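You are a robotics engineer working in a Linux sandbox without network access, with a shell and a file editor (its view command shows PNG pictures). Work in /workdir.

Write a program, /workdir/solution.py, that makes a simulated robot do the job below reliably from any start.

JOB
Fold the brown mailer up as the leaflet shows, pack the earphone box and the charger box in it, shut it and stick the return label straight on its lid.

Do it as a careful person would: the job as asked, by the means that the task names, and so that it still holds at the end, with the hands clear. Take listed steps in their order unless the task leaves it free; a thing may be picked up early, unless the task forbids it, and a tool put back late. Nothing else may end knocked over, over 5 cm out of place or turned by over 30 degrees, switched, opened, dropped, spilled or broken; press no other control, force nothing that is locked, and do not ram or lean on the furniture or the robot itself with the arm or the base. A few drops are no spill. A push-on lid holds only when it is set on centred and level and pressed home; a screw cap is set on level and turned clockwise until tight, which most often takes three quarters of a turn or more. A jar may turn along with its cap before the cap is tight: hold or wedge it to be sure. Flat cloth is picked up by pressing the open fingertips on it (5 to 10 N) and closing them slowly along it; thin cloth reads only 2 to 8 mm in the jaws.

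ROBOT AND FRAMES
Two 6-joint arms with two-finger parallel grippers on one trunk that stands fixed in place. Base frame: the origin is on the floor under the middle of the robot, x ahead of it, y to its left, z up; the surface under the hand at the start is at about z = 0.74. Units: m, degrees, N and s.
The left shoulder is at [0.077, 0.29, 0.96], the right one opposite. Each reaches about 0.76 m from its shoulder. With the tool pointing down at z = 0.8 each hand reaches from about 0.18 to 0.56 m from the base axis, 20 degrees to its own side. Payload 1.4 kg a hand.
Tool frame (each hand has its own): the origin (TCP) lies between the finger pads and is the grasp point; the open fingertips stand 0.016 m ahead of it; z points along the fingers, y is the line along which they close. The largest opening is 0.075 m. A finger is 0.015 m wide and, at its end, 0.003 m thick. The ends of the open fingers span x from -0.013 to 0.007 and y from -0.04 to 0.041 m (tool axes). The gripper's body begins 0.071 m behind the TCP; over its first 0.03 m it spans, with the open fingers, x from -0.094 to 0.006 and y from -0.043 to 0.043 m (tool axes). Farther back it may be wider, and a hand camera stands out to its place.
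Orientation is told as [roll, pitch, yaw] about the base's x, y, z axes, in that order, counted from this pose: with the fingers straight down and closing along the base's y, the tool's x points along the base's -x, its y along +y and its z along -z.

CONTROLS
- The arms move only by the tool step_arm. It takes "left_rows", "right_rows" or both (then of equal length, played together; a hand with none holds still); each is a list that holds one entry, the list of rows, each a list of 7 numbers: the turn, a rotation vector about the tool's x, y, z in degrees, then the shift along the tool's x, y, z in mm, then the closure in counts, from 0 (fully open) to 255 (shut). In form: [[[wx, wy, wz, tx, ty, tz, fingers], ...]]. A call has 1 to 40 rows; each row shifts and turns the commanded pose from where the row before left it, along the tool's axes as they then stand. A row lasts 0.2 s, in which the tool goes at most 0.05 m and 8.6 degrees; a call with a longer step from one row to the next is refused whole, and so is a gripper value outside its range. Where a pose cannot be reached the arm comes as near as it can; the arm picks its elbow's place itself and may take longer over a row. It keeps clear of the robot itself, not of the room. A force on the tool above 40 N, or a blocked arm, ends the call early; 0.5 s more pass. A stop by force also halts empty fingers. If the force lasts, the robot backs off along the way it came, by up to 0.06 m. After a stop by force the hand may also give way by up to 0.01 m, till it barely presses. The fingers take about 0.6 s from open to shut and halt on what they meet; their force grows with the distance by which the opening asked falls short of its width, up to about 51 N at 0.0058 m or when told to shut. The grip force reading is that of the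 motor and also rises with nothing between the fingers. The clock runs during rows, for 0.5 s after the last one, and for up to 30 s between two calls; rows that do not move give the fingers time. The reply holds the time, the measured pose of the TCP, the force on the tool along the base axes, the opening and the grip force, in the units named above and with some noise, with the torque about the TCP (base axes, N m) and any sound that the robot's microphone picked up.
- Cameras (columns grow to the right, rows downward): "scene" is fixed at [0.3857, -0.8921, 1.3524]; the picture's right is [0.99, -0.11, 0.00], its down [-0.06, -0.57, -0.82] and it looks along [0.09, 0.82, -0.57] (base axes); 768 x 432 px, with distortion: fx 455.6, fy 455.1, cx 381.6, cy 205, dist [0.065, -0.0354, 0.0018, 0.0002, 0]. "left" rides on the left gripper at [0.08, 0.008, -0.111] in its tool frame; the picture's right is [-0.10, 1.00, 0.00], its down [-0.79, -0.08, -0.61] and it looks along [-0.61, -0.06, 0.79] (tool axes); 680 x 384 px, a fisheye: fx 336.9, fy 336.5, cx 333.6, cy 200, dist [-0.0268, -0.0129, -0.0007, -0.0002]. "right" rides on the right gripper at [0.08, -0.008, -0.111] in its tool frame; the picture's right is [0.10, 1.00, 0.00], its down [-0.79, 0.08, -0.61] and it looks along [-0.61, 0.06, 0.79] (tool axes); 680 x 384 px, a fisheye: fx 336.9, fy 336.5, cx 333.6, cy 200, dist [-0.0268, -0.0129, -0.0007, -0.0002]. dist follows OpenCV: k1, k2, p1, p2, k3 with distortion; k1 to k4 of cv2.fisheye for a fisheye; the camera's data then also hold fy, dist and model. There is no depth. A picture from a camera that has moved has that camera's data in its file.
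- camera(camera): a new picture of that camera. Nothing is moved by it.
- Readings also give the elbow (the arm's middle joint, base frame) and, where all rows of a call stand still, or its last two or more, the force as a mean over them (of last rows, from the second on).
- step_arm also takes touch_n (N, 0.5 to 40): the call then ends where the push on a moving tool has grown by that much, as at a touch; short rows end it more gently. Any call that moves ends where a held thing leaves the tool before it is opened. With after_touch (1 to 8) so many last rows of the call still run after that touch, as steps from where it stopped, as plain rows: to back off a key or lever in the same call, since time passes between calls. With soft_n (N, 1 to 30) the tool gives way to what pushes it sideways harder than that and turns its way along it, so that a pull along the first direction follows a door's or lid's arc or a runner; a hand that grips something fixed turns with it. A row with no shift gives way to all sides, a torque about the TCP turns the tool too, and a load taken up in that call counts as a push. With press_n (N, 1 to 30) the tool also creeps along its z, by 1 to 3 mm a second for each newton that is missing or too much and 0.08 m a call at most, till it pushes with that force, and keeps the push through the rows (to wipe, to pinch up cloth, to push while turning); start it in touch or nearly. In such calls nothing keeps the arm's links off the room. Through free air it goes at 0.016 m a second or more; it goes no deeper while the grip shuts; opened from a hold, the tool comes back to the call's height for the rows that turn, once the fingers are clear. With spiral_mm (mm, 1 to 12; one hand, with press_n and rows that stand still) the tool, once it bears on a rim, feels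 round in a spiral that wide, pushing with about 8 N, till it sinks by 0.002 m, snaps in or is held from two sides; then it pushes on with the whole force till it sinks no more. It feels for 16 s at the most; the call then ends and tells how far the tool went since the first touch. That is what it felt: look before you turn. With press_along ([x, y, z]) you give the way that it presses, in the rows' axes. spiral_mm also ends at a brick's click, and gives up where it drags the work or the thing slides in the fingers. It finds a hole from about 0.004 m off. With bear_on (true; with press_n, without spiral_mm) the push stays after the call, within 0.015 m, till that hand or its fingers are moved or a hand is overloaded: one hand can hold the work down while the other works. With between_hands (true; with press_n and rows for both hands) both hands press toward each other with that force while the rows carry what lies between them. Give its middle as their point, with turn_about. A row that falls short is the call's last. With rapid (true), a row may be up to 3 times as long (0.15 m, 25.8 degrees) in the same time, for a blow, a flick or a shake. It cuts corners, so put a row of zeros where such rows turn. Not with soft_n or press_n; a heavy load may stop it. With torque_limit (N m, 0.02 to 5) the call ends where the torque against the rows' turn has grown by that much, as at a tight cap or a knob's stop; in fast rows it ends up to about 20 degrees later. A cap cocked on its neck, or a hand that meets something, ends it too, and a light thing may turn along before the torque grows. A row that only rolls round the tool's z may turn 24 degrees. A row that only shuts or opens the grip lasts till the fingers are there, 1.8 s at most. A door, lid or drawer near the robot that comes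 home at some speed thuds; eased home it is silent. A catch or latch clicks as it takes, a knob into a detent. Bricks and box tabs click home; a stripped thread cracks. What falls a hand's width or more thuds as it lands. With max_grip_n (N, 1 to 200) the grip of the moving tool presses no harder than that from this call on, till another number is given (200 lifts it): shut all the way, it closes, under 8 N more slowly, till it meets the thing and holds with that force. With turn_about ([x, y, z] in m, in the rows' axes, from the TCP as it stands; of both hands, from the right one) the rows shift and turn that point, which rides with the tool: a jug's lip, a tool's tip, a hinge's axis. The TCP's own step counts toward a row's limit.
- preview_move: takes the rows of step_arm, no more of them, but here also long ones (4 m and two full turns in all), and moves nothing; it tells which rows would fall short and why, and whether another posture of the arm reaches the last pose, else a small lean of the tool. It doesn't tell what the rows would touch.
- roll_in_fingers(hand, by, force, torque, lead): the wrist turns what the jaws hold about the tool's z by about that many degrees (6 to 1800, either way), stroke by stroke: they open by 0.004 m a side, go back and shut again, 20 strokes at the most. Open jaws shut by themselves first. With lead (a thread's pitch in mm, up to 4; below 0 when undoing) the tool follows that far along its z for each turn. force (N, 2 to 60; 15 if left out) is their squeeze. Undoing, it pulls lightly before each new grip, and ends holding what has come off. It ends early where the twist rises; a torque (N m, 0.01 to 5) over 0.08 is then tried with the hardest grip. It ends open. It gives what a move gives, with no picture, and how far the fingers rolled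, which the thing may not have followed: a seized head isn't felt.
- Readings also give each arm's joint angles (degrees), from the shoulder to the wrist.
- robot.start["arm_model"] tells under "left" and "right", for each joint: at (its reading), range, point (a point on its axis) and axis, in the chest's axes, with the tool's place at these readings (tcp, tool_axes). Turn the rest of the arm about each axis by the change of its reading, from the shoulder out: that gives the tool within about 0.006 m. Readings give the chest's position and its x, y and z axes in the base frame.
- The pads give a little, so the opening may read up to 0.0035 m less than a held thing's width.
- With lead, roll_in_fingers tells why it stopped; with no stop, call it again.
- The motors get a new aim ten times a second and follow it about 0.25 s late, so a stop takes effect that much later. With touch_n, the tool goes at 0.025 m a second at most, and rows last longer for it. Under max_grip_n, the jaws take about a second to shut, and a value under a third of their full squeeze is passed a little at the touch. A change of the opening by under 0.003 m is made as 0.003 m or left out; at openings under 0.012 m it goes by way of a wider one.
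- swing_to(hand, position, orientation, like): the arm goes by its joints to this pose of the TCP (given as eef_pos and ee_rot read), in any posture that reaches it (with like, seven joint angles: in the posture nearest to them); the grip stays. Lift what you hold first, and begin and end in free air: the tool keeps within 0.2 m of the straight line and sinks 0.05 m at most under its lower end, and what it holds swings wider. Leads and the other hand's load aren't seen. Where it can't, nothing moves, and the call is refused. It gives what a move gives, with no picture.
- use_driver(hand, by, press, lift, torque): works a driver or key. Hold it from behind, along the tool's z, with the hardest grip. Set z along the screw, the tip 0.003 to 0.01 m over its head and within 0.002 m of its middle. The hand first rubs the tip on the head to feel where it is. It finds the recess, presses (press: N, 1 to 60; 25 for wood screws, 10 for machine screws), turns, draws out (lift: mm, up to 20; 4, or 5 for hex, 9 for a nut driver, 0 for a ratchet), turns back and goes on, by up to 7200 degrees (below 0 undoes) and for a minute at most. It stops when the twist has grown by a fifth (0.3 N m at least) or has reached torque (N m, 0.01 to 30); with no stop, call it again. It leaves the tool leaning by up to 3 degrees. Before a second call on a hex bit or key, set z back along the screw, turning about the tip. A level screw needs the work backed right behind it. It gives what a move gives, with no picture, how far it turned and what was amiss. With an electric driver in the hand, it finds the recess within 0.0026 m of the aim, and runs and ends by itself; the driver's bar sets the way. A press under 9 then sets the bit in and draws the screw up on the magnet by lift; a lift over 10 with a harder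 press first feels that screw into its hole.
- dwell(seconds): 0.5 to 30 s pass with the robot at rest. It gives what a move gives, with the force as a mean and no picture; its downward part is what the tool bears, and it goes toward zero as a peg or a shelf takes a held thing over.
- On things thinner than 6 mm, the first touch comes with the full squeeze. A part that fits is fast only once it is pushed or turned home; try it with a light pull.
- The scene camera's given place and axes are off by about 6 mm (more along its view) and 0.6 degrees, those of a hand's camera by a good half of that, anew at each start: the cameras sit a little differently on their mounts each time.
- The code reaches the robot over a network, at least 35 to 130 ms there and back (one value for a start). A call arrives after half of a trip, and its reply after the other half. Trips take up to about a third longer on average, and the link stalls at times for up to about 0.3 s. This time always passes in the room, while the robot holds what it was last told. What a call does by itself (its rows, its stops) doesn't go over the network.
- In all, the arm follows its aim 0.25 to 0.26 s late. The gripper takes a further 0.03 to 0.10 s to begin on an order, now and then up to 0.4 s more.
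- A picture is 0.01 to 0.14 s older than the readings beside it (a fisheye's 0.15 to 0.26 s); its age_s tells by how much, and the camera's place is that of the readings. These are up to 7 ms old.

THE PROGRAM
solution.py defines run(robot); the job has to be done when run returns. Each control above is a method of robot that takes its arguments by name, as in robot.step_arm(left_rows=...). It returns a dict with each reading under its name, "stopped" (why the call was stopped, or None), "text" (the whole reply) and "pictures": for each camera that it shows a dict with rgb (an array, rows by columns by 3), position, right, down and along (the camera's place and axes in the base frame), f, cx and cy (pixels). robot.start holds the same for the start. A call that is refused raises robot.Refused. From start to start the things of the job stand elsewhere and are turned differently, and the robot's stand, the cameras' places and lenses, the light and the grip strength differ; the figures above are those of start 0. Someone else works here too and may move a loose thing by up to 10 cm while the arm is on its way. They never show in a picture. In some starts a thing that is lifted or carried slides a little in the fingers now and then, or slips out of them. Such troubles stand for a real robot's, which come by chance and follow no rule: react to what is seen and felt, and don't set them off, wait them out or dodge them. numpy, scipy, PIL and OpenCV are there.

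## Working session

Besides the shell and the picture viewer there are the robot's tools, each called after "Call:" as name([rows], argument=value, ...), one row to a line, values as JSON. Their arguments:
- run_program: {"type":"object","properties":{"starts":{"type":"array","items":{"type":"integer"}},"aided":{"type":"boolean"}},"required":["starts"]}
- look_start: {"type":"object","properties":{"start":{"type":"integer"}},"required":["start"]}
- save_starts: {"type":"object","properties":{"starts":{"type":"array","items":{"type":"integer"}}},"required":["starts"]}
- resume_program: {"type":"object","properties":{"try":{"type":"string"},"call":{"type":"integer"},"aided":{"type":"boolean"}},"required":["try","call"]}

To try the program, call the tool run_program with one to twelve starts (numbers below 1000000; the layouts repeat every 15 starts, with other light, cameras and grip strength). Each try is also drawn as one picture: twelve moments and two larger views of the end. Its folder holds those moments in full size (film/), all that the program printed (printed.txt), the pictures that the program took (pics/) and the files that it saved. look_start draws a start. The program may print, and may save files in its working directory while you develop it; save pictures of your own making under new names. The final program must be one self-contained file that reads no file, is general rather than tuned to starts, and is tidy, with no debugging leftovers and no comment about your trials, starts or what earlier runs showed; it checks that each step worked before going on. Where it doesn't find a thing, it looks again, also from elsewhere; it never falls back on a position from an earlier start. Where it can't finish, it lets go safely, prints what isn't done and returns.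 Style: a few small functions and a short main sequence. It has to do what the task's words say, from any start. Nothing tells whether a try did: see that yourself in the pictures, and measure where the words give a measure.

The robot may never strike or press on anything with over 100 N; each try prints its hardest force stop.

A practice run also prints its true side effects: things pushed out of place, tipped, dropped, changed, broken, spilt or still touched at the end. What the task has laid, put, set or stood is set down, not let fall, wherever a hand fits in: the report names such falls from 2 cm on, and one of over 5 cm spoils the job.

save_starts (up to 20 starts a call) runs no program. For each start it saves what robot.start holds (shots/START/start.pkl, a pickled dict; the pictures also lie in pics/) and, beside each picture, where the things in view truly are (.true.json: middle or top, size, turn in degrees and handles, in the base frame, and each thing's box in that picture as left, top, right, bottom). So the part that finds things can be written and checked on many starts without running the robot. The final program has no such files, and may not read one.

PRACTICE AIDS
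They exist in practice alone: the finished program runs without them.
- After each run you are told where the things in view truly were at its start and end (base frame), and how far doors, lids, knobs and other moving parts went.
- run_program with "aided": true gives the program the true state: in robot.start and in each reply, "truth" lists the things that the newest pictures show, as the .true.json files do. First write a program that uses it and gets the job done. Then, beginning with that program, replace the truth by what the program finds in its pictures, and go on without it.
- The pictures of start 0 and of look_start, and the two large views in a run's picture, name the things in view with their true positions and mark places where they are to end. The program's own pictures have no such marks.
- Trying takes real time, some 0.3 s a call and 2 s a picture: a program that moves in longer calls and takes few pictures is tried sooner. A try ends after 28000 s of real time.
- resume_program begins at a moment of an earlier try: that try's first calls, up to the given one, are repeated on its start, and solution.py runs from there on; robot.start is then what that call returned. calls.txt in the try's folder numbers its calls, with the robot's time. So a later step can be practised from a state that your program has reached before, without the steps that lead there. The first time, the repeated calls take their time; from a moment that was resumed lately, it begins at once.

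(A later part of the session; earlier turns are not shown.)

```bash
cd /workdir && sed -n 380,739p ops.py
```

```text
    """The score and the pose of a small box near the fingers whose underside is this many mm over the table."""
    picture, tip = job.view(hand), apply(hand.now, (0, 0, .016))[:2]
    return find({**picture, 'pose': pose(p=(0, 0, -height * MM)) @ picture['pose']}, name, (tip - .1, tip + .1))


def pack(job, name):
    hand, things, x = job.left, job.site.things, SLOTS[name]
    if strayed(job):
        bring_round(job)
    for _ in range(5):
        ends = np.array([things[name], things[name] @ pose(rz(180))])
        costs = grasp_cost(job, name, ends, PACKING)
        things[name] = ends[costs.argmin()]
        job.note('pack', name, costs ** .5, things[name][:2, 3] / MM, round(heading(things[name])))  #dev
        if costs.min() > HARD:
            park(job, name, np.zeros((0, 3)))
        elif take_box(job, hand, name, PACKING):
            break
    require(job.carried, f'the {name} could not be taken')
    job.go(hand, on_box(hand, things[name], PACKING, 15))
    travel(job, *[on_box(hand, hand.box, PACKING, 100, 0, x, y) for y in (-22, -5)], speed=28)
    job.sight(hand, hand.stay(), loose={'lid': 3})
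    slot = hand.box @ pose(p=hand.flip @ (x, 8, 0) * MM)
    score, seen = find_at(job, hand, name, 97)
    slip = inv(hand.now @ inv(on_box(hand, np.eye(4), PACKING, 100)[0])) @ seen
    job.note('in hand', name, '%.2f' % score, slip[:3, 3] / MM, '%.1f' % wrap(heading(slip), 180), job.whereis(name), job.where())  #dev
    require(hand.opening > .03, f'the {name} has slipped out')
    if score > SURE[name]:
        slot = slot @ pose(p=(0, np.clip(-slip[1, 3], -.006, .004), 0))
    require(set_down(job, hand, name, lambda z, down: on_box(hand, slot, PACKING, z, down), 3), f'the {name} has slipped out')
    score, seen = find_at(job, hand, name, 3)
    middle = (inv(hand.box) @ seen)[:2, 3] / MM
    job.note('packed', name, '%.2f' % score, middle, job.whereis(name), job.where())  #dev
    require(score > .3 and (np.abs(middle) < (70, 45)).all(), f'the {name} does not lie in the mailer')
    job.go(hand, on_box(hand, hand.box, PACKING, 115, 0, x, -20))
    job.done.add(name)


# ---------------------------------------------------------------- shutting

def fork(hand, x, y, z, push=(0, 0, 0), opening=55, yaw=90):
    """The waypoint of the front finger of a hand that reaches in from the side."""
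    return hand.at(x, y, z, yaw, 70, finger=-opening / 2, push=push)


def come_beside(job, hand, y, z, loose):
    """Finds the mailer, brings the hand beside its lid, and looks once more from there."""
    job.sight(hand, hand.at(*VANTAGE), loose={'lid': 3, **loose}, grip=counts(55))
    job.go(hand, fork(hand, 165, y, z))
    job.look(hand, dict.fromkeys(['lid', *loose], 3))


def hold_lid(job, hand):
    """Pinches the upright lid from the side, unless the hand does so already."""
    if hand.grip != SHUT:
        come_beside(job, hand, 29, 135, {})
        job.go(hand, fork(hand, 140, 29, 116), fork(hand, 58, 29, 116), max_grip_n=200)
        job.go(hand, *[fork(hand, 58, 55, 116, opening=3)] * 4, grip=SHUT)
    require(hand.opening > MM, 'the lid is not held')


def on_flap(hand, angle, load=0., out=0):
    u, n = arc(angle)
    up, forward = 49 * u - 3 * n
    return fork(hand, 55 + out, 56.5 - forward + np.interp(angle, [30, 90], [4, 0]), 178.5 + up, (0, -load * (n[1] + .15), load * n[0]))


def fold_flap(job):
    holder, hand = job.hands
    if strayed(job):
        bring_round(job)
    hold_lid(job, holder)
    come_beside(job, hand, 20, 200, {})
    job.go(hand, on_flap(hand, -25, out=70), on_flap(hand, -25), on_flap(hand, -5), max_grip_n=200)
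    job.insist(hand, [on_flap(hand, a, np.interp(a, [0, 20], [1, 5])) for a in (5, 15, 25, 40, 55, 70, 85, 100, 113, 125, 134)], holder)
    job.ang('flap', ('right',))  #dev
    job.relax()
    job.move({hand: [on_flap(hand, a, f, out) for a, f, out in ((125, 2, 0), (110, 1, 0), (90, 0, 0), (65, 0, 0), (65, 0, 60))], holder: [holder.stay()]})
    job.sight(hand, fork(hand, 170, 30, 150), loose={'lid': 3, 'flap': (66, 40, 10)})
    require(job.angles['flap'] > 48, 'the flap does not stay folded')


def on_wing(hand, angle, load=0., up=0):
    u, n = arc(angle)
    x, forward = 42 * u - 3 * n
    return fork(hand, 86 + x, 56.5 - forward + np.interp(angle, [30, 90], [4, 0]), 116 + up, (load * n[0], -load * n[1], 0), yaw=np.interp(angle, [-5, 25], [78, 90]))


def fold_wing(job, hand, holder):
    """Sweeps a wing round and pinches it flat on the lid, so that it stands square when it has sprung back."""
    job.go(hand, on_wing(hand, -25, up=65), on_wing(hand, -25), on_wing(hand, -5), grip=counts(55), max_grip_n=200)
    job.insist(hand, [on_wing(hand, a, np.interp(a, [0, 20], [1, 4])) for a in (5, 15, 30, 45, 60, 75, 90, 105, 120, 132, 132)], holder)
    job.go(hand, *[fork(hand, 57, 36, 116, (-2, 2, 0), 30)] * 2, grip=counts(30))
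    job.relax()
    hand.grip = SHUT
    job.move({hand: [fork(hand, 57, 53, 116, opening=6)] * 4, holder: [holder.stay()]})
    job.tell(hand, 'flat'); job.ang('flat', (hand.side,))  #dev
    require(4 < hand.opening / MM < 8, f'the {hand.side} wing is not folded flat')
    job.angles[hand.side + ' wing'] = 172


def fold_wings(job):
    left, right = job.hands
    hold_lid(job, left)
    come_beside(job, right, 30, 150, {'flap': 6})
    fold_wing(job, right, left)
    job.go(left, fork(left, 58, 36, 116, opening=40), fork(left, 150, 36, 125, opening=40), grip=counts(40))
    come_beside(job, left, 30, 150, {})
    fold_wing(job, left, right)
    for hand in (right, left):
        job.go(hand, *[fork(hand, 57, 36, 116, opening=30)] * 2, grip=counts(30), max_grip_n=200)
        job.go(hand, *[on_wing(hand, a) for a in (132, 120, 105, 90, 75)], fork(hand, 140, 15, 125), grip=counts(55), speed=12)
        job.angles[hand.side + ' wing'] = 100


def on_corner(hand, lid, flap, spare=0, down=0, up=0):
    """The waypoint and the opening of a hand with one fingertip on the flap and one on the lid's back, or spare mm short of it."""
    (u, n), (v, m), roll = arc(lid), arc(lid + flap), max(-8, lid + flap / 2 - 90)
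    front = 110 * u + 34 * v - 1.5 * m
    opening = (front @ n + 1.5) / np.cos(np.radians(roll - lid)) + spare
    return hand.at(8, 56.5 - front[1], 68.5 + front[0] + up, 90, 20, finger=-opening / 2, push=(0, 0, -down), roll=roll), opening


def on_top(hand, lid, down=0, roll=0, opening=60):
    """The waypoint of the rear fingertip on the lid."""
    u, n = arc(lid)
    up, forward = 77 * u - 1.5 * n
    return hand.at(8, 56.5 - forward, 68.5 + up, 90, 20, finger=opening / 2, push=(0, 0, -down), roll=roll)


def lead_flap(job):
    """Pushes the flap down on the wings, and tips the lid over with both between the fingers till the flap is behind the front wall."""
    watcher, hand = job.hands
    job.sight(hand, hand.at(*VANTAGE), loose={'lid': 3, 'flap': 4}, grip=counts(50))
    job.go(hand, hand.at(150, 20, 200, 90, 50), hand.at(100, 20, 230, 90, 40), hand.at(30, 50, 240, 90, 20), max_grip_n=200)
    job.look(hand, {'lid': 3, 'flap': 3})
    start, rest = job.angles['lid'], job.angles['flap']

    def press(lid, flap, **how):
        lid = max(start, lid)
        return on_corner(hand, lid, flap, 50 - on_corner(hand, lid, flap)[1], **how)[0]

    def tip_over(lids):
        for lid in lids:
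            waypoint, opening = on_corner(hand, max(start, lid), 115, down=np.interp(lid, [14, 45], [6, 3.5]))
            job.go(hand, waypoint, waypoint, grip=counts(opening))
            job.tell(hand, 'corner %.0f' % lid, -opening / 2); job.ang('', ('left',))  #dev

    job.go(hand, *[press(0, rest, up=up) for up in (35, 10, 3)])
    job.go(hand, *[press(a, b, down=f) for a, b, f in ((0, rest, .5), (3, 80, 2.5), (5, 92, 4), (6, 102, 5), (7, 110, 6), (7, 110, 6))], speed=8)
    tip_over((8, 17, 26, 36, 46))
    job.angles.update(lid=max(start, 46), flap=112)
    require(job.watch(watcher, {'lid': 8, 'flap': 8}) and job.angles['flap'] > 104, 'the flap is not held in')
    tip_over(np.array([54, 61, 68]) + np.clip(46 - job.angles['lid'], -5, 12))
    job.go(hand, on_top(hand, 70, 4, 22, 44), grip=counts(44))
    job.go(hand, on_top(hand, 72, 4, 8, 52), grip=counts(52))
    job.angles.update(lid=72, flap=100)


def shut_lid(job):
    """Leads the flap in and presses the lid home."""
    watcher, hand = job.hands
    job.angles['flap'] = min(job.angles['flap'], 72)
    job.sight(watcher, watcher.at(*VANTAGE), loose={'lid': (0, 20, 40, 60, 80) if job.again else 3, 'flap': 4}, grip=OPEN)
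    if job.angles['lid'] < 62:
        lead_flap(job)
    else:
        job.sight(hand, hand.at(150, 20, 180, 90, 40), loose={'lid': 3}, grip=counts(60))
        job.go(hand, *[raised(on_top(hand, job.angles['lid']), up) for up in (60, 20, 5)])
    job.ang('pushed', ('left',))  #dev
    job.go(hand, *[on_top(hand, lid, down) for lid, down in ((76, 4), (82, 5), (87, 7), (90, 10), (90, 14), (90, 14))], grip=counts(60), speed=12)
    job.tell(hand, 'home', 30)  #dev
    home = hand.tip(30)[2] < 74
    let_go(job, hand)
    job.angles.update({'flap': 88, 'left wing': 90, 'right wing': 90})
    job.sight(hand, hand.at(170, 0, 150, 80, 40), loose={'lid': (91, 72, 54, 36)})
    job.ang('shut', ('left',))  #dev
    require(home and job.angles['lid'] > 78, 'the lid does not stay shut')
    job.angles['lid'] = 91


# ---------------------------------------------------------------- the label
PEELING = ((-32, 85), (-36, 100), (-40, 120), (-45, 145), (-60, 175))
LAYING = ((-20, 130), (-22, 115), (-26, 100), (-30, 85), (-30, 78), (-30, 78))
TOUCH = ((76, 0), (73, 0), (70, 0), (70, 1), (70, 2), (70, 3.5))
RELEASE = ((0, -19, 10, [(79, 0)] * 2), (-3, -19, 18, [(78, 0), *TOUCH]), *((-8, -29 + opening / 3, opening, [(70, 4)] * 2) for opening in (32, 45, 52)))
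DABS = ((-14, 7), (14, 7), (14, 21), (-14, 21), (-14, 35), (14, 35), (14, -7), (-14, -7), (-14, -21), (14, -21), (14, -35), (-14, -35))


def on_label(grasp, place, pitch, y, z, down=0, opening=0):
    """The waypoint of a pinch on the label's near end; with an opening, that of the finger on its printed face.

    The grasp is the hand, the side on which its camera lies, and its slant in the plane of the label."""
    hand, side, slant = grasp
    return hand.at(6 * side, y, z, 90 * side, slant * side, -pitch * side, side * opening / 2, (0, 0, -down), box=place)


def label_spot(hand):
    return hand.box @ pose(p=(.02, .002, 0))


def label_grasp(job):
    """The grasp and the pitch that best reach both the label and the lid."""
    def cost(option):
        (hand, _, slant), pitch = grasp, _ = option
        taking = np.array([on_label(grasp, job.site.things['label'], pitch, *p)[0] for p in ((-70, 140), (-55, 75), (-29, 75), *PEELING)])
        laying = np.array([on_label(grasp, label_spot(hand), *p)[0] for p in ((45, -20, 185), (45, -30, 78), (-8, -30, 70), (-8, -13, 110))])
        points = spread(taking, hand_points(30))
        clear = np.minimum(job.site.clearance(points, feeder=False), outside(job.box, points, *STANDING[0]))
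        return lack(hand.room(taking), 14) + lack(hand.room(laying), 14) + lack(clear.ravel(), 15) + abs(pitch - 55) + slant

    best = min([((hand, side, slant), pitch) for hand in job.hands[::-1] for side in (1, -1) for slant in (0, 12, 24) for pitch in (35, 45, 55, 65)], key=cost)
    job.note('label grasp', best[0][0].side, best[0][1:], best[1], 'cost %.0f' % cost(best) ** .5)  #dev
    return best


def take_label(job):
    """Pinches the label's free end and peels it off the feeder."""
    def at(y, z):
        return on_label(job.grasp, job.site.things['label'], pitch, y, z)

    job.grasp, pitch = label_grasp(job)
    hand = job.grasp[0]
    job.move({h: [raised(h.stay(), 50), h.home() if h is hand else h.home(.47)] for h in job.hands}, **FAST)
    job.go(hand, at(-90, 200), at(-70, 140), grip=counts(30), max_grip_n=200, **FAST)
    if find_again(job, hand, 'label') is None:
        job.go(hand, raised(hand.stay(), 60), hand.home(), **FAST)
        search(job, 'label')
        raise Failed('the label has moved')
    job.go(hand, at(-62, 85), at(-55, 75), speed=15)
    job.insist(hand, [at(y, 75) for y in (-55, -55, -42, -29, -29)], speed=8)
    job.tell(hand, 'at label'); job.note(apply(inv(job.site.things['label']) @ hand.now, (0, 0, .016)) / MM)  #dev
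    job.go(hand, *[at(-29, 75)] * 4, grip=SHUT, max_grip_n=15)
    job.relax()
    job.go(hand, *[at(y, z) for y, z in PEELING], speed=8)
    require(find_again(job, hand, 'label') is None, 'the label has stayed on the feeder')


def stick_label(job):
    """Lays the label on the lid, and pins it with one finger while the other lets go of its glue."""
    def at(*how):
        return on_label(job.grasp, label_spot(hand), *how)

    hand = job.grasp[0]
    if job.again and find_stuck(job, hand)[0] > .4:
        return
    job.go(hand, at(45, -20, 185), grip=SHUT, speed=20)
    job.sight(hand, at(45, -20, 150))
    job.go(hand, *[at(45, y, z) for y, z in LAYING], speed=8)
    job.go(hand, *[at(*how) for how in ((25, -26, 79), (10, -23, 80), (3, -22, 80))], speed=8, spin=4)
    job.tell(hand, 'pinned'); job.ang('pinned', (hand.side,)); job.note(job.whereis('label'), job.where())  #dev
    for pitch, y, opening, lowering in RELEASE:
        with contextlib.suppress(Stopped):
            job.go(hand, *[at(pitch, y, z, down, opening) for z, down in lowering], grip=counts(opening), max_grip_n=200)
        job.tell(hand, 'release')  #dev
    job.go(hand, *[at(-8, -13, z, 0, 52) for z in (70, 110)], speed=15)


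def find_stuck(job, hand):
    """The score and the pose of the label on the lid."""
    job.sight(hand, hand.lifted(150), hand.at(90, 0, 150, 90, 20), grip=OPEN)
    picture, middle = job.view(hand), hand.box[:2, 3]
    score, seen = find({**picture, 'pose': pose(p=(0, 0, 6 * MM)) @ picture['pose']}, 'stuck label', (middle - .08, middle + .08))
    job.note('stuck %.2f' % score, (inv(hand.box) @ seen)[:2, 3] / MM, '%.1f' % heading(inv(hand.box) @ seen), job.whereis('label'), job.where())  #dev
    return score, inv(hand.box) @ seen


def smooth_label(job):
    """Presses the label down all over, from its middle to its ends, and sees that it lies flat and straight."""
    def at(x, y, z, down=0):
        return hand.at(x0 + x, np.clip(y0 + y, -46, 46), z, 90, 15, push=(0, 0, -down))

    hand = job.right
    job.go(job.left, job.left.lifted(150), job.left.home(), **FAST)
    score, seen = find_stuck(job, hand)
    require(score > .4, 'the label is not on the lid')
    x0, y0 = seen[:2, 3] / MM
    job.go(hand, *[at(*DABS[0], z) for z in (120, 95, 82)], grip=SHUT, max_grip_n=200)
    for spot in DABS:
        with contextlib.suppress(Stopped):
            job.go(hand, at(*spot, 77), *[at(*spot, z, down) for z, down in (*TOUCH, (70, 5.5), (70, 7), (70, 3), (72, 0), (77, 0))])
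    score, seen = find_stuck(job, hand)
    job.go(hand, hand.home(), **FAST)
    require(score > .7 and abs(wrap(heading(seen), 180)) < 8, 'the label does not lie flat and straight')


# ---------------------------------------------------------------- laying the work out
BEARING = np.r_[rectangle(186, 113), [(-205, 37, 0), (-205, -37, 0), (150, 37, 0), (150, -37, 0), (111, 56, 0)]] * MM
CLOSING = on_table(.385, -.06, -98)
SIDE_SPOTS = np.array([(side * x, y, 0) for side in (-1, 1) for x, y in ((215, -10), (190, -10), (155, -30))]) * MM
FLAT_SPOTS = np.array([(0, y, 0) for y in (-90, 0, 90, 180, 265)] + [(side * x, y, 0) for side in (-1, 1) for x, y in ((190, 0), (125, 0), (60, 180), (60, -90))]) * MM


def wall_work(job):
    """The main waypoints, hand by hand, of folding the front wall and the back wall."""
    left, right = job.hands
    return ([(left, [on_side(left, 90), on_side(left, 3)])]
            + [(right, [prying(right, wall, 45, beyond=6), prying(right, wall, down=14), prying(right, wall, 0, 48)]) for wall in PRIES]
            + [(right, [on_wall(right, wall, 16, out=25 if wall == 'back' else 10, pitch=28)] + [on_wall(right, wall, a) for a in (50, 90, 120, 150)])
               for wall in PRIES])


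def ear_work(job):
    """The main waypoints of turning the ears in."""
    return ([(hand, [on_side(hand, 90), on_side(hand, 3)]) for hand in job.hands]
            + [(hand, [on_ear(hand, end, EARS[end][0][0], out=40 * (end == 'back'), up=30)] + [on_ear(hand, end, a) for a, *_ in EARS[end][1::2]])
               for hand in job.hands for end in EARS])


def side_work(job, *hands):
    """The main waypoints of folding these hands' side walls."""
    left, right = job.hands
    holding = (right, [on_front(right, 93), on_lid(right, 84), tilted(right, on_lid(right, 84), 4, 45)]) if left in hands else (left, [astride(left, 32, 9, down=8)])
    return [holding] + [(hand, [rising(hand, 9, 11, out=35), rising(hand, 9, 11), rising(hand, 42, 18), rising(hand, 90, 18, opening=64), astride(hand, 55, 64, 45),
                                astride(hand, 20, 20), astride(hand, 20, 9, down=11)]) for hand in hands]


def closing_work(job):
    """The main waypoints of packing, shutting and labelling."""
    left, right = job.hands
    return ([(left, [astride(left, 32, 9), astride(left, 110, 24, 10)]),
             (left, [on_box(left, left.box, PACKING, z, 0, x, y) for x in SLOTS.values() for z, y in ((100, -22), (6, 8))]),
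             (right, [on_flap(right, -25, out=70)] + [on_flap(right, a) for a in (-25, 55, 134)]),
             (right, [on_corner(right, lid, flap)[0] for lid, flap in ((0, 65), (8, 115), (70, 115))] + [on_top(right, 90)])]
            + [(hand, [fork(hand, 160, 29, 130), on_wing(hand, -25), on_wing(hand, 90), fork(hand, 57, 53, 116, opening=6)]) for hand in job.hands])


def shift_for(job, work, bearing, worth):
    """Slides the mailer by its flat sides to where this work is best done, if that gains enough."""
    target, gain = best_pose(job, work, job.outline(), bearing, job.box, BOXES)
    if gain > worth:
        for hand in job.hands:
            if hand.push.any():
                let_go(job, hand, 100)
            job.go(hand, hand.home(), **FAST)
        slide(job, np.array([blend(job.box, target, t) for t in np.linspace(0, 1, 9)]), SIDE_SPOTS)
        job.go(job.left, job.left.home(), **FAST)


def clear_way(job, points, mailer):
    """Parks the small boxes that lie in the way of these points."""
    low = points[points[:, 2] < TABLE + .035] * (1, 1, 0) + (0, 0, TABLE)
    for name in sorted(BOXES, key=lambda name: -job.site.things[name][1, 3]):
        gap = job.site.clearance(low, [name], False, False).min()
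        job.note('gap', name, round(gap))  #dev
        if gap < 12:
            park(job, name, low, mailer)
    travel(job, job.left.home())


def lay_out(job):
    """Clears the small boxes away and slides the blank to where both hands reach all its creases."""
    walls, sides, base = wall_work(job) + ear_work(job), side_work(job, *job.hands), RIM[np.abs(RIM[:, 1]) < .06][::2]
    first, _ = best_pose(job, walls, RIM[::2], BEARING, on_table(.38, -.18, -92))
    second, _ = best_pose(job, sides, base, BEARING[:4], first)
    third, _ = best_pose(job, closing_work(job), BEARING[:4], BEARING[:4], CLOSING)
    passed = spread(slide_path(job, first), RIM[::2])[2:]
    clear_way(job, np.concatenate([*passed, apply(first, swept(walls)), apply(second, np.r_[swept(sides), base]), apply(third, RIM[OWNER == 0])]), third)
    job.sight(job.right, job.right.over(apply(job.box, (0, .05, 0)), 170))
    slide(job, slide_path(job, first), FLAT_SPOTS)
```

```bash
cd /workdir && cut -c1-260 runs/084_start319/log.txt | sed -n 85,160p
```

```text
  ANG  230 ([0.405, -0.17, 0.741], -100.0, 0) back=83 Lbacke=78 Linner=9 Louter=42 Ltop=10 lid=2
span     232 l tip [ 93.3 -11.4  51.7] goal [95.  -6.1 54.9] F [ 2.9 -1.   1.1] op 64.2
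  ANG  233 ([0.405, -0.17, 0.741], -99.0, 0) front=90 Lbacke=90 Lfronte=90 Linner=11 Louter=90 Ltop=45
astride  238 l tip [85.2 -8.1 44.5] goal [95. -6. 42.] F [ 2.8 -2.7  3.4] op 50.5
  ANG  239  back=91 Linner=20 Ltop=99
astride  242 l tip [87.9 -1.5 23.8] goal [95. -6. 20.] F [-1.5  2.1  0.5] op 26.2
  ANG  243  Linner=61
  NOTE 245 396.8 ['heard: click, click']
squeeze  245 l tip [90.5 -2.1 25.8] goal [95.5 -6.  22. ] F [-2.9  2.  -0.4] op 8.6
  ANG  246 ([0.404, -0.168, 0.741], -100.0, 0) Linner=100 Ltop=80
== DONE fold the left side (cpu 9) resume at 252 t 406.2
look 255 r  124 0.61 d [-1.5  0.7 -5.1] box [ 383. -166.] -100 true [ 403. -163.] -100.0 back 87(90) Router 0(?)
  255 best pose [ 400. -160.] -100 cost 0 now 10 room 20 @7 clear 212 support 44 free 207
  ANG tilt 257 ([0.417, -0.152, 0.796], -100.0, 2) 
half     260 r tip [165.   -5.6  91.6] goal [169.2  -6.4  86.7] F [ 1.9  0.7 -1.8] op 0.0
  ANG  261 ([0.419, -0.149, 0.742], -99.0, 1) Rinner=9 Router=39 Rtop=10
span     263 r tip [ 91.5 -12.4  54.3] goal [95. -6. 55.] F [ 2.8 -1.   1.9] op 63.6
  ANG  264 ([0.42, -0.149, 0.742], -99.0, 1) Rbacke=90 Rfronte=90 Rinner=12 Router=90 Rtop=38
astride  268 r tip [85.  -7.4 42.3] goal [95. -6. 42.] F [ 0.7 -2.1  2.9] op 50.0
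  ANG  269 ([0.42, -0.149, 0.742], -99.0, 0) Rinner=21 Rtop=100
astride  272 r tip [87.1 -4.1 22.3] goal [95. -6. 20.] F [-2.7  1.1 -1.5] op 26.0
  ANG  273 ([0.42, -0.15, 0.742], -100.0, 0) Rinner=61
squeeze  275 r tip [88.6 -3.  24.5] goal [95.5 -6.  22. ] F [-3.5  1.4 -1.9] op 8.6
  ANG  276 ([0.421, -0.15, 0.742], -99.0, 0) front=88 Rinner=107 Rtop=73
press    278 r tip [87.8 -7.1 20.6] goal [95.5 -6.  20. ] F [-2.4 -0.1 11.3] op 9.3
  ANG  279 ([0.42, -0.151, 0.741], -99.0, 0) Rinner=104 Rtop=76
press    280 r tip [87.1 -8.2 19.2] goal [95.5 -6.  20. ] F [-1.9  0.9 13. ] op 9.5
  ANG  281  Rinner=100 Rtop=80
press    282 r tip [ 87.5 -11.2  16.8] goal [95.5 -6.  20. ] F [-1.4  1.1 15.7] op 9.5
  ANG  283  
  NOTE 284 441.8 ["right hand out of reach, approached as far as the arm can: row 1 (row 1: the arm would meet the robot's body; short by 0.018 m and 4.0 degrees)"]
press    284 r tip [ 87.6 -11.3  16.5] goal [95.5 -6.  20. ] F [-2.7  2.  16. ] op 9.3
  ANG  285  
  NOTE 286 442.8 ["right hand out of reach, approached as far as the arm can: row 1 (row 1: the arm would meet the robot's body; short by 0.022 m and 4.0 degrees)"]
press    286 r tip [ 87.6 -11.3  16.5] goal [95.5 -6.  20. ] F [-2.5  0.9 16. ] op 9.3
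  ANG  287  
!! FAILED 288 the right tabs have not clicked home ['fold_right_side:346', 'latch_side:304', 'require:85']
  ANG failed 291  back=87
== failure resume at 288 t 445.0
  303 second guess (49, np.float64(0.2692307692307692)) (48, np.float64(0.2608695652173913)) [ 413.9 -157.5] -97.39512911749956
look 303 l BAD 49 0.27 d [-1.6 -0.9  0.4] box [ 400. -160.] -100 true [ 420. -152.] -99.0 
!! FAILED 303 the mailer is not to be seen ['fold_right_side:344', 'grip_side:311', 'sight:246']
  ANG failed 306 ([0.42, -0.152, 0.741], -99.0, 0) Linner=98 lid=0
== failure resume at 302 t 465.8
  317 anew 0.60 [ 396. -162.] -100 true [ 420. -152.] -99.0
  321 second guess (66, np.float64(0.3188405797101449)) (71, np.float64(0.3380952380952381)) [ 417.4 -158.8] -98.59137053881103
look 321 l  66 0.32 d [ -8.6 -17.3   6.5] box [ 415. -159.] -99 true [ 420. -152.] -99.0 
  325 second guess (62, np.float64(0.34065934065934067)) (51, np.float64(0.3227848101265823)) [ 368.9 -150.4] -98.06942050579579
look 325 l  62 0.34 d [-1.4 -4.7  3.2] box [ 423. -159.] -99 true [ 420. -152.] -99.0 
DESYNC   330 r tip [137.9  -7.  152.1] goal [138.5  -6.  156.6] F [-0.  -0.4  1.7] op 75.0
look 332 r  88 0.68 d [ 1.1 26.5  1.9] box [ 402. -154.] -100 true [ 418. -154.] -99.0 Router 89(?)
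look 335 r  93 0.74 d [-2.  -2.2  0.5] box [ 402. -156.] -100 true [ 418. -153.] -99.0 Router 89(?)
astride  341 r tip [ 92.6 -14.4  37.1] goal [95. -6. 42.] F [ 1.1 -1.3  0. ] op 50.0
  ANG  342 ([0.419, -0.152, 0.742], -99.0, 0) back=89 front=89 Rinner=98
astride  345 r tip [95.7 -8.3 19.4] goal [95. -6. 20.] F [-0.8  1.2 -2.3] op 26.0
  ANG  346 ([0.419, -0.151, 0.741], -99.0, 0) 
squeeze  348 r tip [93.  -3.3 23.3] goal [95.5 -6.  22. ] F [-3.   2.3  0. ] op 8.6
  ANG  349 ([0.419, -0.15, 0.742], -99.0, 0) Rtop=82
press    351 r tip [91.6 -8.  19.3] goal [95.5 -6.  20. ] F [-1.6  0.1 13.1] op 9.3
  ANG  352 ([0.419, -0.15, 0.741], -99.0, 0) Ltop=82
press    353 r tip [91.6 -9.2 18.4] goal [95.5 -6.  20. ] F [-1.3  1.4 13.9] op 9.3
  ANG  354  
press    355 r tip [ 91.7 -11.9  15.9] goal [95.5 -6.  20. ] F [-2.6  0.7 16.8] op 9.3
  ANG  356  
  NOTE 357 525.6 ["right hand out of reach, approached as far as the arm can: row 1 (row 1: the arm would meet the robot's body; short by 0.015 m and 3.0 degrees)"]
press    357 r tip [ 91.8 -12.6  14.9] goal [95.5 -6.  20. ] F [-2.1  2.1 14.9] op 9.3
  ANG  358  
  NOTE 359 526.6 ["right hand out of reach, approached as far as the arm can: row 1 (row 1: the arm would meet the robot's body; short by 0.026 m and 5.0 degrees)"]
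press    359 r tip [ 91.8 -12.6  14.8] goal [95.5 -6.  20. ] F [-2.   2.8 14.8] op 9.3
  ANG  360  
!! FAILED 361 the right tabs have not clicked home ['fold_right_side:346', 'latch_side:304', 'require:85']
  ANG failed 364  
== failure resume at 361 t 528.8
GAVE UP fold the right side the right tabs have not clicked home
```

```bash
cd /workdir && ls runs/084_start319 | grep -v -E 'shot_|look_|state_' ; sed -n 275,284p runs/084_start319/calls.txt | cut -c1-300; grep -n -i heard runs/084_start319/*.txt | cut -c1-200
```

```text
calls.txt
film
film.png
log.txt
pics
printed.txt
solution.py
trace.txt
275 436.2 s step_arm
276 436.3 s camera
277 437.6 s step_arm
278 438.9 s step_arm
279 439.0 s camera
280 439.8 s step_arm
281 440.0 s camera
282 440.8 s step_arm
283 440.9 s camera
284 441.8 s step_arm
runs/084_start319/log.txt:92:  NOTE 245 396.8 ['heard: click, click']
```

```bash
cd /workdir && grep -n -B14 -A14 '!! FAILED' runs/084_start305/log.txt | cut -c1-260; echo; echo ======; grep -n -B10 -A14 '!! FAILED' runs/084_start306/log.txt | cut -c1-260
```

```text
87-over 13 0.0 218 r tip [45.9 -2.5 37.1] goal [45.   8.7 32.6] F [ 1.4  4.5 18.1] op 0.0
88-  ANG  219 ([0.414, -0.222, 0.741], -95.0, 0) back=146 front=93 Lbacke=-19 lid=2 Rbacke=-19 Rfronte=-38
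89-look 224 r  127 0.68 d [ 2.3  8.3 -0.3] box [ 419. -218.] -95 true [ 414. -222.] -95.0 back 78(?) lid 3(?) front 93(?)
90-== DONE stand the back wall up (cpu 2) resume at 223 t 335.7
91-  224 best pose [ 420. -200.] -90 cost 1 now 13 room 16 @20 clear 24 support 14 free 88
92-look 227 r  117 0.67 d [-3.2 -0.1 -0.9] box [ 419. -221.] -95 true [ 414. -222.] -95.0 back 78(?) front 94(?)
93-  ANG ear 230 ([0.414, -0.222, 0.742], -95.0, 0) back=64 Lbacke=-7 Rbacke=157
94-  ANG ear 234 ([0.415, -0.222, 0.742], -95.0, 0) front=83 Lfronte=-38 Rbacke=80 Rfronte=171
95-look 238 r  142 0.71 d [ 3.   1.2 -0.6] box [ 418. -218.] -95 true [ 415. -222.] -95.0 back 63(?) front 83(?) Rfronte 80(88) Rbacke 81(80)
96-  ANG ears 239  Rfronte=88
97-== DONE turn the right ears in (cpu 6) resume at 237 t 369.7
98-look 242 r  193 0.72 d [ 1.5 -2.   0.2] box [ 421. -217.] -95 true [ 415. -222.] -95.0 
99-look 247 l  97 0.76 d [ 3.5 -1.   0. ] box [ 418. -220.] -96 true [ 415. -222.] -95.0 back 63(?) front 77(?)
100-  NOTE 249 389.1 ['stopped in row 18 (left hand): the force on the tool passed its limit at 40 N (the readings are from after the stop); the commanded pose is now the measured one']
101:!! FAILED 249 a move was stopped ['fold_ears:193', 'go:151', 'move:40', 'move:138']
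102-  ANG failed 252 ([0.41, -0.241, 0.741], -93.0, 0) Lbacke=-0
103-== failure resume at 249 t 389.1
104-DESYNC   262 r tip [149.1   0.9  86.5] goal [150.1   0.2  90. ] F [ 0.9 -1.7  0.6] op 75.0
105-  264 second guess (108, np.float64(0.4122137404580153)) (36, np.float64(0.11688311688311688)) [ 474. -168.] -119.7333808157187
106-look 264 r  108 0.41 d [-7.8 -4.7  0.7] box [ 414. -228.] -92 true [ 408. -243.] -92.0 
107-DESYNC   267 l tip [191.4  -2.9  96.9] goal [190.1  -0.1  99.6] F [ 0.5 -1.2  0.7] op 75.0
108-look 269 l  88 0.65 d [13.   2.1  2.2] box [ 411. -241.] -93 true [ 408. -243.] -92.0 back 72(?) front 77(?)
109-  ANG ear 272 ([0.407, -0.243, 0.742], -92.0, 0) back=53 Lbacke=146
110-  ANG ear 276 ([0.407, -0.243, 0.741], -92.0, 0) back=56 Lbacke=75 Lfronte=163
111-look 280 l  113 0.69 d [1.8 4.  0.8] box [ 410. -244.] -92 true [ 407. -243.] -92.0 back 53(?) front 84(84) Lfronte 80(84) Lbacke 82(75)
112-  ANG ears 281  Lfronte=84
113-== DONE turn the left ears in (cpu 3) resume at 279 t 446.2
114-  283 best pose [ 440. -180.] -105 cost 4 now 71 room 21 @2 clear 20 support 11 free 35
115-  285 spots [-215.  -10.  190.  -10.] cost 0
116-  NOTE 288 466.7 ['stopped in row 13 (left hand): the force on the tool passed its limit at 40 N (the readings are from after the stop); the commanded pose is now the measured one']
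117:!! FAILED 288 a move was stopped ['fold_left_side:329', 'shift_for:715', 'slide:196', 'move:40', 'move:138']
118-  ANG failed 291 ([0.421, -0.212, 0.742], -99.0, 0) 
119-== failure resume at 288 t 466.7
120-  300 best pose [ 440. -180.] -105 cost 4 now 71 room 21 @2 clear 20 support 11 free 35
121-  302 spots [-215.  -10.  190.  -10.] cost 0
122-  305 stroke to [ 440. -180.] -105
123-look 307 r  77 0.49 d [11.9  0.9  0.6] box [ 448. -182.] -106 true [ 441. -183.] -107.0 
124-  308 stroke to [ 440. -180.] -105
125-  310 second guess (66, np.float64(0.4429530201342282)) (0, 0) [ 810. -150.] -129.2106566045719
126-look 310 r  66 0.44 d [-0.1  7.6  0.1] box [ 441. -181.] -107 true [ 432. -181.] -107.0 
127-  311 stroke to [ 440. -180.] -105
128-look 313 r  89 0.61 d [  1.5 -16.    0.1] box [ 449. -180.] -103 true [ 441. -180.] -103.0 
129-  314 spots [-215.  -10.  190.  -10.] cost 0
130-  317 stroke to [ 440. -180.] -105
131-look 319 r  78 0.53 d [ 1.4 -1.  -0.5] box [ 442. -179.] -105 true [ 434. -179.] -105.0 

======
172-look 395 r  137 0.76 d [ 6.1 -0.4  4.1] box [ 395. -115.] -96 true [ 399. -111.] -95.0 lid -3(-1)
173-  396 best pose [360. -40.] -95 cost 0 now 40 room 24 @3 clear 22 support 102 free 90
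174-look 401 l  225 0.78 d [4.1 2.2 3.3] box [358. -44.] -95 true [360. -35.] -94.0 lid -2(-1)
175-== DONE bring the mailer round (cpu 3) resume at 400 t 603.1
176-  401 pack earphone box [ 1.3 19.6] [240. 220.] 170
177-  401 travel cost 4 (plain 4) [204.   2. 163.] [241. -68. 137.] [ 278. -138.  110.]
178-  404 find earphone box 0.79 [236. 221.] -12 is [231. 222. 749.] yaw -101.0 tilt 0 z [0.74, 0.758]
179-  407 find earphone box 0.76 [236. 221.] -12 is [231. 222. 749.] yaw -101.0 tilt 0 z [0.74, 0.758]
180-  NOTE 408 610.2 ["left hand out of reach, approached as far as the arm can: row 4 (row 4: the arm would meet the robot's body; short by 0.005 m and 0.0 degrees)"]
181-  NOTE 409 611.0 ["left hand out of reach, approached as far as the arm can: row 1 (row 1: the arm would meet the robot's body; short by 0.017 m and 2.0 degrees)"]
182:!! FAILED 409 a place is out of reach ['pack:396', 'take_box:309', 'go:151', 'move:40', 'move:145', 'require:85']
183-  ANG failed 412 ([0.36, -0.035, 0.741], -94.0, 0) back=89 front=89
184-== failure resume at 409 t 611.0
185-  420 pack earphone box [ 4.2 27.3] [236. 221.] 168
186-  420 travel cost 7 (plain 7) [368. -84. 213.] [ 324. -112.  162.] [ 279. -141.  110.]
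187-DESYNC   422 l tip [ 277.9 -138.    43.4] goal [ 278.9 -140.4   45.5] F [0.1 0.3 1. ] op 74.8
188-  424 find earphone box 0.80 [235. 220.] -12 is [231. 222. 749.] yaw -101.0 tilt 0 z [0.74, 0.758]
189-  427 find earphone box 0.79 [236. 219.] -12 is [231. 222. 749.] yaw -101.0 tilt 0 z [0.74, 0.758]
190-  NOTE 428 636.1 ["left hand out of reach, approached as far as the arm can: row 3 (row 3: the arm would meet the robot's body; short by 0.004 m and 0.0 degrees)"]
191-  NOTE 429 637.1 ["left hand out of reach, approached as far as the arm can: row 2 (row 2: the arm would meet the robot's body; short by 0.006 m and 1.0 degrees)"]
192-  NOTE 430 637.9 ["left hand out of reach, approached as far as the arm can: row 1 (row 1: the arm would meet the robot's body; short by 0.009 m and 2.0 degrees)"]
193-  NOTE 431 639.2 ["left hand out of reach, approached as far as the arm can: row 1 (row 1: the arm would meet the robot's body; short by 0.003 m and 1.0 degrees)"]
194-gripped  432 l tip [ 278.6 -143.1    2. ] goal [ 276.9 -141.1    3.1] F [0.1 0.2 4.5] op 49.3
195-  433 travel cost 14 (plain 17) [ 277. -142.   15.] [123. -95. 130.] [-31. -48. 100.]
196-DESYNC   436 l tip [-26.7 -26.9 102.4] goal [-30.9 -31.1  99.8] F [ 1.2 -1.8  0.1] op 48.9
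```

```bash
cd /workdir && sed -n 193p ops.py; grep -E '^(24[3-9]|25[0-3]|26[7-9]|27[0-2]|28[4-9]) ' runs/084_start305/trace.txt | cut -c1-220; sed -n 150,215p plan.py
```

```text
        job.go(hand, *[at(a, np.interp(a, [-15, 15], [0, 2])) for a in np.linspace(first, 158, 15)], at(158, 2), spin=6)
243 375.9 step move r tip [151.8  -1.6  -0.1] goal [150.   0.   3.] F [-0.1 -3.4 15.3] op 74.8 q [ -18.   38.  108.   43.   63. -105.]
244 378.5 step move l tip [205.1   3.1  73.8] goal [203.    2.   72.9] F [ 0.9 -0.2 -1.7] op 74.8 q [ 33.  44.  80.  39.  59. -60.]
245 379.7 step move l tip [194.   -0.1  96.5] goal [190.1  -0.1  99.9] F [-0.7 -0.5 -1.3] op 74.8 q [ 38.  41.  79.  38.  71. -40.]
246 380.5 step move l tip [193.8  -0.2  96.5] goal [190.1  -0.1  99.9] F [ 0.6 -0.4 -1.2] op 74.8 q [ 38.  41.  79.  38.  71. -40.]
248 384.9 step move l tip [118.5  90.2  15.5] goal [115.9  86.6   9.8] F [ 0.6 -3.8  1.1] op 0.0 q [32. 69. 61. 12. 65. 55.]
249 389.1 step move l tip [126.7  56.8   5.5] goal [56.6 39.6 10. ] F [-0.2 -0.6  1.4] op 0.0 q [ 42.  55.  87.   2. 100.  83.]
253 390.2 step move l tip [126.5  56.7   5.5] goal [126.7  56.8   5.5] F [ 0.1 -1.7  0.1] op 0.0 q [42. 55. 87.  2. 99. 83.]
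267 419.5 step move l tip [191.4  -2.9  96.9] goal [190.1  -0.1  99.6] F [ 0.5 -1.2  0.7] op 75.0 q [ 40.  39.  83.  34.  72. -35.]
268 420.3 swin view l tip [191.8  -1.2  99.2] goal [190.1  -0.1  99.6] F [ 0.7  0.7 -0.1] op 75.0 q [ 40.  39.  82.  35.  73. -35.]
270 424.7 step move l tip [115.5  84.2  13.9] goal [116.   86.6   9.8] F [ 2.  -2.6  0.8] op 0.0 q [35. 66. 67.  7. 68. 60.]
271 429.1 step move l tip [60.6 39.7  8. ] goal [56.6 39.6 10. ] F [ 4.3 -4.1  1. ] op 0.0 q [ 50.  60.  77.   3. 100.  90.]
284 455.0 step move l tip [ 572.2 -121.   212.8] goal [ 570.2 -122.5  214. ] F [-0.2  0.3 -0.5] op 0.0 q [ -6.  -3. 109.  65.  90.  -8.]
285 458.0 step move r tip [283.1 -95.7 210.5] goal [283.2 -94.  212.4] F [-0.8 -1.5 -0.9] op 75.0 q [-40.  14.  91.  69.  86. -39.]
286 461.3 step move l tip [215.6 -10.9 108.8] goal [215.2 -10.8 110.4] F [ 2.7 -3.8 -1.3] op 0.0 q [44. 42. 73. 47. 91. -1.]
286 461.3 step move r tip [188.9 -12.5 109.2] goal [189.6 -10.  109.3] F [-0.7 -3.   0. ] op 0.0 q [-21.  28.  95.  52.  92.   1.]
287 463.5 step move l tip [216.1 -14.5   3.2] goal [215.1 -10.6   3.9] F [ 1.8 -1.   8.7] op 0.0 q [44. 51. 83. 29. 91. -1.]
287 463.5 step move r tip [188.9 -11.7   0.6] goal [189.6 -10.    2.3] F [-0.   0.1  6.2] op 0.0 q [-21.  39. 105.  32.  92.   1.]
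288 466.7 step move l tip [270.2  57.    1.3] goal [276.5  66.8   3.9] F [0.5 0.9 0.3] op 0.0 q [34. 53. 79. 26. 90. -2.]
288 466.7 step move r tip [123.5 -21.5   1.7] goal [117.6 -24.6   2.3] F [0.1 1.  2.8] op 0.0 q [-11.  37. 110.  31.  93.   1.]
            cost = lack(job.site.clearance(points), 22) + lack(points[..., 0] / MM, 130) + lack(job.site.support(places[:, None]), 80)
            cost += lack(job.site.clearance(points, BOXES), 22) / 10
            options.append((cost.mean() + np.linalg.norm(bulge) / MM / 4 + abs(turning) / 10, path))
    return min(options, key=lambda option: option[0])[1]


def slide_spots(job, poses, spots):
    """The two spots at which the hands can best press on the mailer while it goes through these poses."""
    clouds, costs = {}, {}
    for hand in job.hands:
        places = spread(poses, spots).swapaxes(0, 1)
        tools = np.array([[hand.over(p, 3)[0] for p in path] for path in places])
        clouds[hand] = spread(tools, hand_points(0))
        costs[hand] = lack(hand.room(tools), 14) + lack(job.site.support(places), 25) + lack(job.site.clearance(clouds[hand]).min(-1), 15)

    def cost(pair):
        a, b = clouds[job.left][pair[0]], clouds[job.right][pair[1]]
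        gaps = np.linalg.norm(a[:, :, None] - b[:, None], axis=-1).ravel() / MM
        apart = (a[:, 0, 1] - b[:, 0, 1]) / MM
        return costs[job.left][pair[0]] + costs[job.right][pair[1]] + lack(gaps, 75) + lack(apart, 260) / 100

    pair = min(np.ndindex(len(spots), len(spots)), key=cost)
    job.note('spots', spots[list(pair), :2].ravel() / MM, 'cost %.0f' % cost(pair) ** .5)  #dev
    return dict(zip(job.hands, spots[list(pair)]))


def slide(job, path, spots, force=7):
    """Presses a fingertip of each hand on the card and slides the mailer along the path, stroke by stroke."""
    def distance(A, B):
        return np.linalg.norm(apply(A, spots) - apply(B, spots), axis=1).max() / MM

    for hand in job.hands:
        hand.grip = SHUT
    for _ in range(12):
        if distance(job.box, path[-1]) < 12:
            return
        ahead = path[np.argmin([distance(job.box, P) for P in path]):]
        goal = [P for i, P in enumerate(ahead) if i == 0 or distance(job.box, P) < 170 and abs(wrap(heading(P) - heading(job.box))) < 38][-1]
        chosen = slide_spots(job, np.array([blend(job.box, goal, t) for t in (0, .5, 1)]), spots)
        job.move({h: [h.lifted(110), h.over(apply(job.box, chosen[h]), 110)] for h in job.hands}, max_grip_n=200, **FAST)
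        job.move({h: [h.over(apply(job.box, chosen[h]), z, (0, 0, -f)) for z, f in ((25, 0), (14, 0), (8, 0), (3, 1), (3, 4), (3, force))]
                  for h in job.hands}, speed=35, spin=7)
        for _ in range(3):
            start = job.box
            held = {h: apply(inv(start) @ h.goal, (.0065, 0, .016)) for h in job.hands}
            tracks = {h: [apply(blend(start, goal, t), held[h]) for t in np.linspace(0, 1, 7)] for h in job.hands}
            job.move({h: [h.over(b, 3, .55 * force * unit(b - a + 1e-9) - (0, 0, force)) for a, b in zip(tracks[h], tracks[h][1:])]
                      + [h.over(tracks[h][-1], 3, (0, 0, -force))] for h in job.hands}, speed=15)
            job.place(blend(start, goal, .85))
            job.note('stroke to', goal[:2, 3] / MM, round(heading(goal)))  #dev
            seen = job.look(job.right, **WIDE) or job.look(job.left, **WIDE)
            if not seen or distance(goal, path[-1]) > 1 or not 7 < distance(job.box, goal) < 40:
                break
        job.move({h: [h.shifted(0, 0, 0), h.shifted(0, 0, 110)] for h in job.hands})
        require(seen or job.look(job.right, **WIDE), 'the mailer was lost from sight')
    raise Failed('the mailer does not slide')


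# ---------------------------------------------------------------- the small boxes
PACKING = (0, 25)
GRASPS = [(yaw, pitch) for yaw in (0, 180) for pitch in (-15, 0, 12, 25, 38)]
HARD = 220
STANDING = ((-97, -60, -99), (97, 60, 72)), ((-140, 49, 70), (140, 64, 240))


def on_box(hand, place, grasp, z, down=0, x=0, y=0):
```

```bash
cd /workdir && python3 ms.py 084_start305 3 1 L247 250 252 251 289 290; cat ms.py
```

```text
# montage of shots: ms.py RUNDIR cols scale n1 n2 ... (n or n:x0,y0,x1,y1)
import sys,pickle,cv2,numpy as np
d='runs/'+sys.argv[1]; cols=int(sys.argv[2]); sc=float(sys.argv[3]); ims=[]
for a in sys.argv[4:]:
    n,*c=a.split(':')
    if n[0]=='L': im=cv2.imread('%s/look_%04d.jpg'%(d,int(n[1:])))
    else: im=cv2.imdecode(pickle.load(open('%s/shot_%04d.pkl'%(d,int(n)),'rb'))['jpg'],1)
    if c: x0,y0,x1,y1=map(int,c[0].split(',')); im=im[y0:y1,x0:x1]
    w=int(680*sc); im=cv2.resize(im,(w,int(im.shape[0]*w/im.shape[1])),interpolation=cv2.INTER_CUBIC); cv2.putText(im,n,(4,16),0,.55,(0,0,255),2); ims.append(im)
h=max(i.shape[0] for i in ims); ims=[np.pad(i,((0,h-i.shape[0]),(0,0),(0,0))) for i in ims]
ims+=[ims[0]*0]*(-len(ims)%cols)
cv2.imwrite('pics/a.png',np.vstack([np.hstack(ims[i:i+cols]) for i in range(0,len(ims),cols)]))
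```

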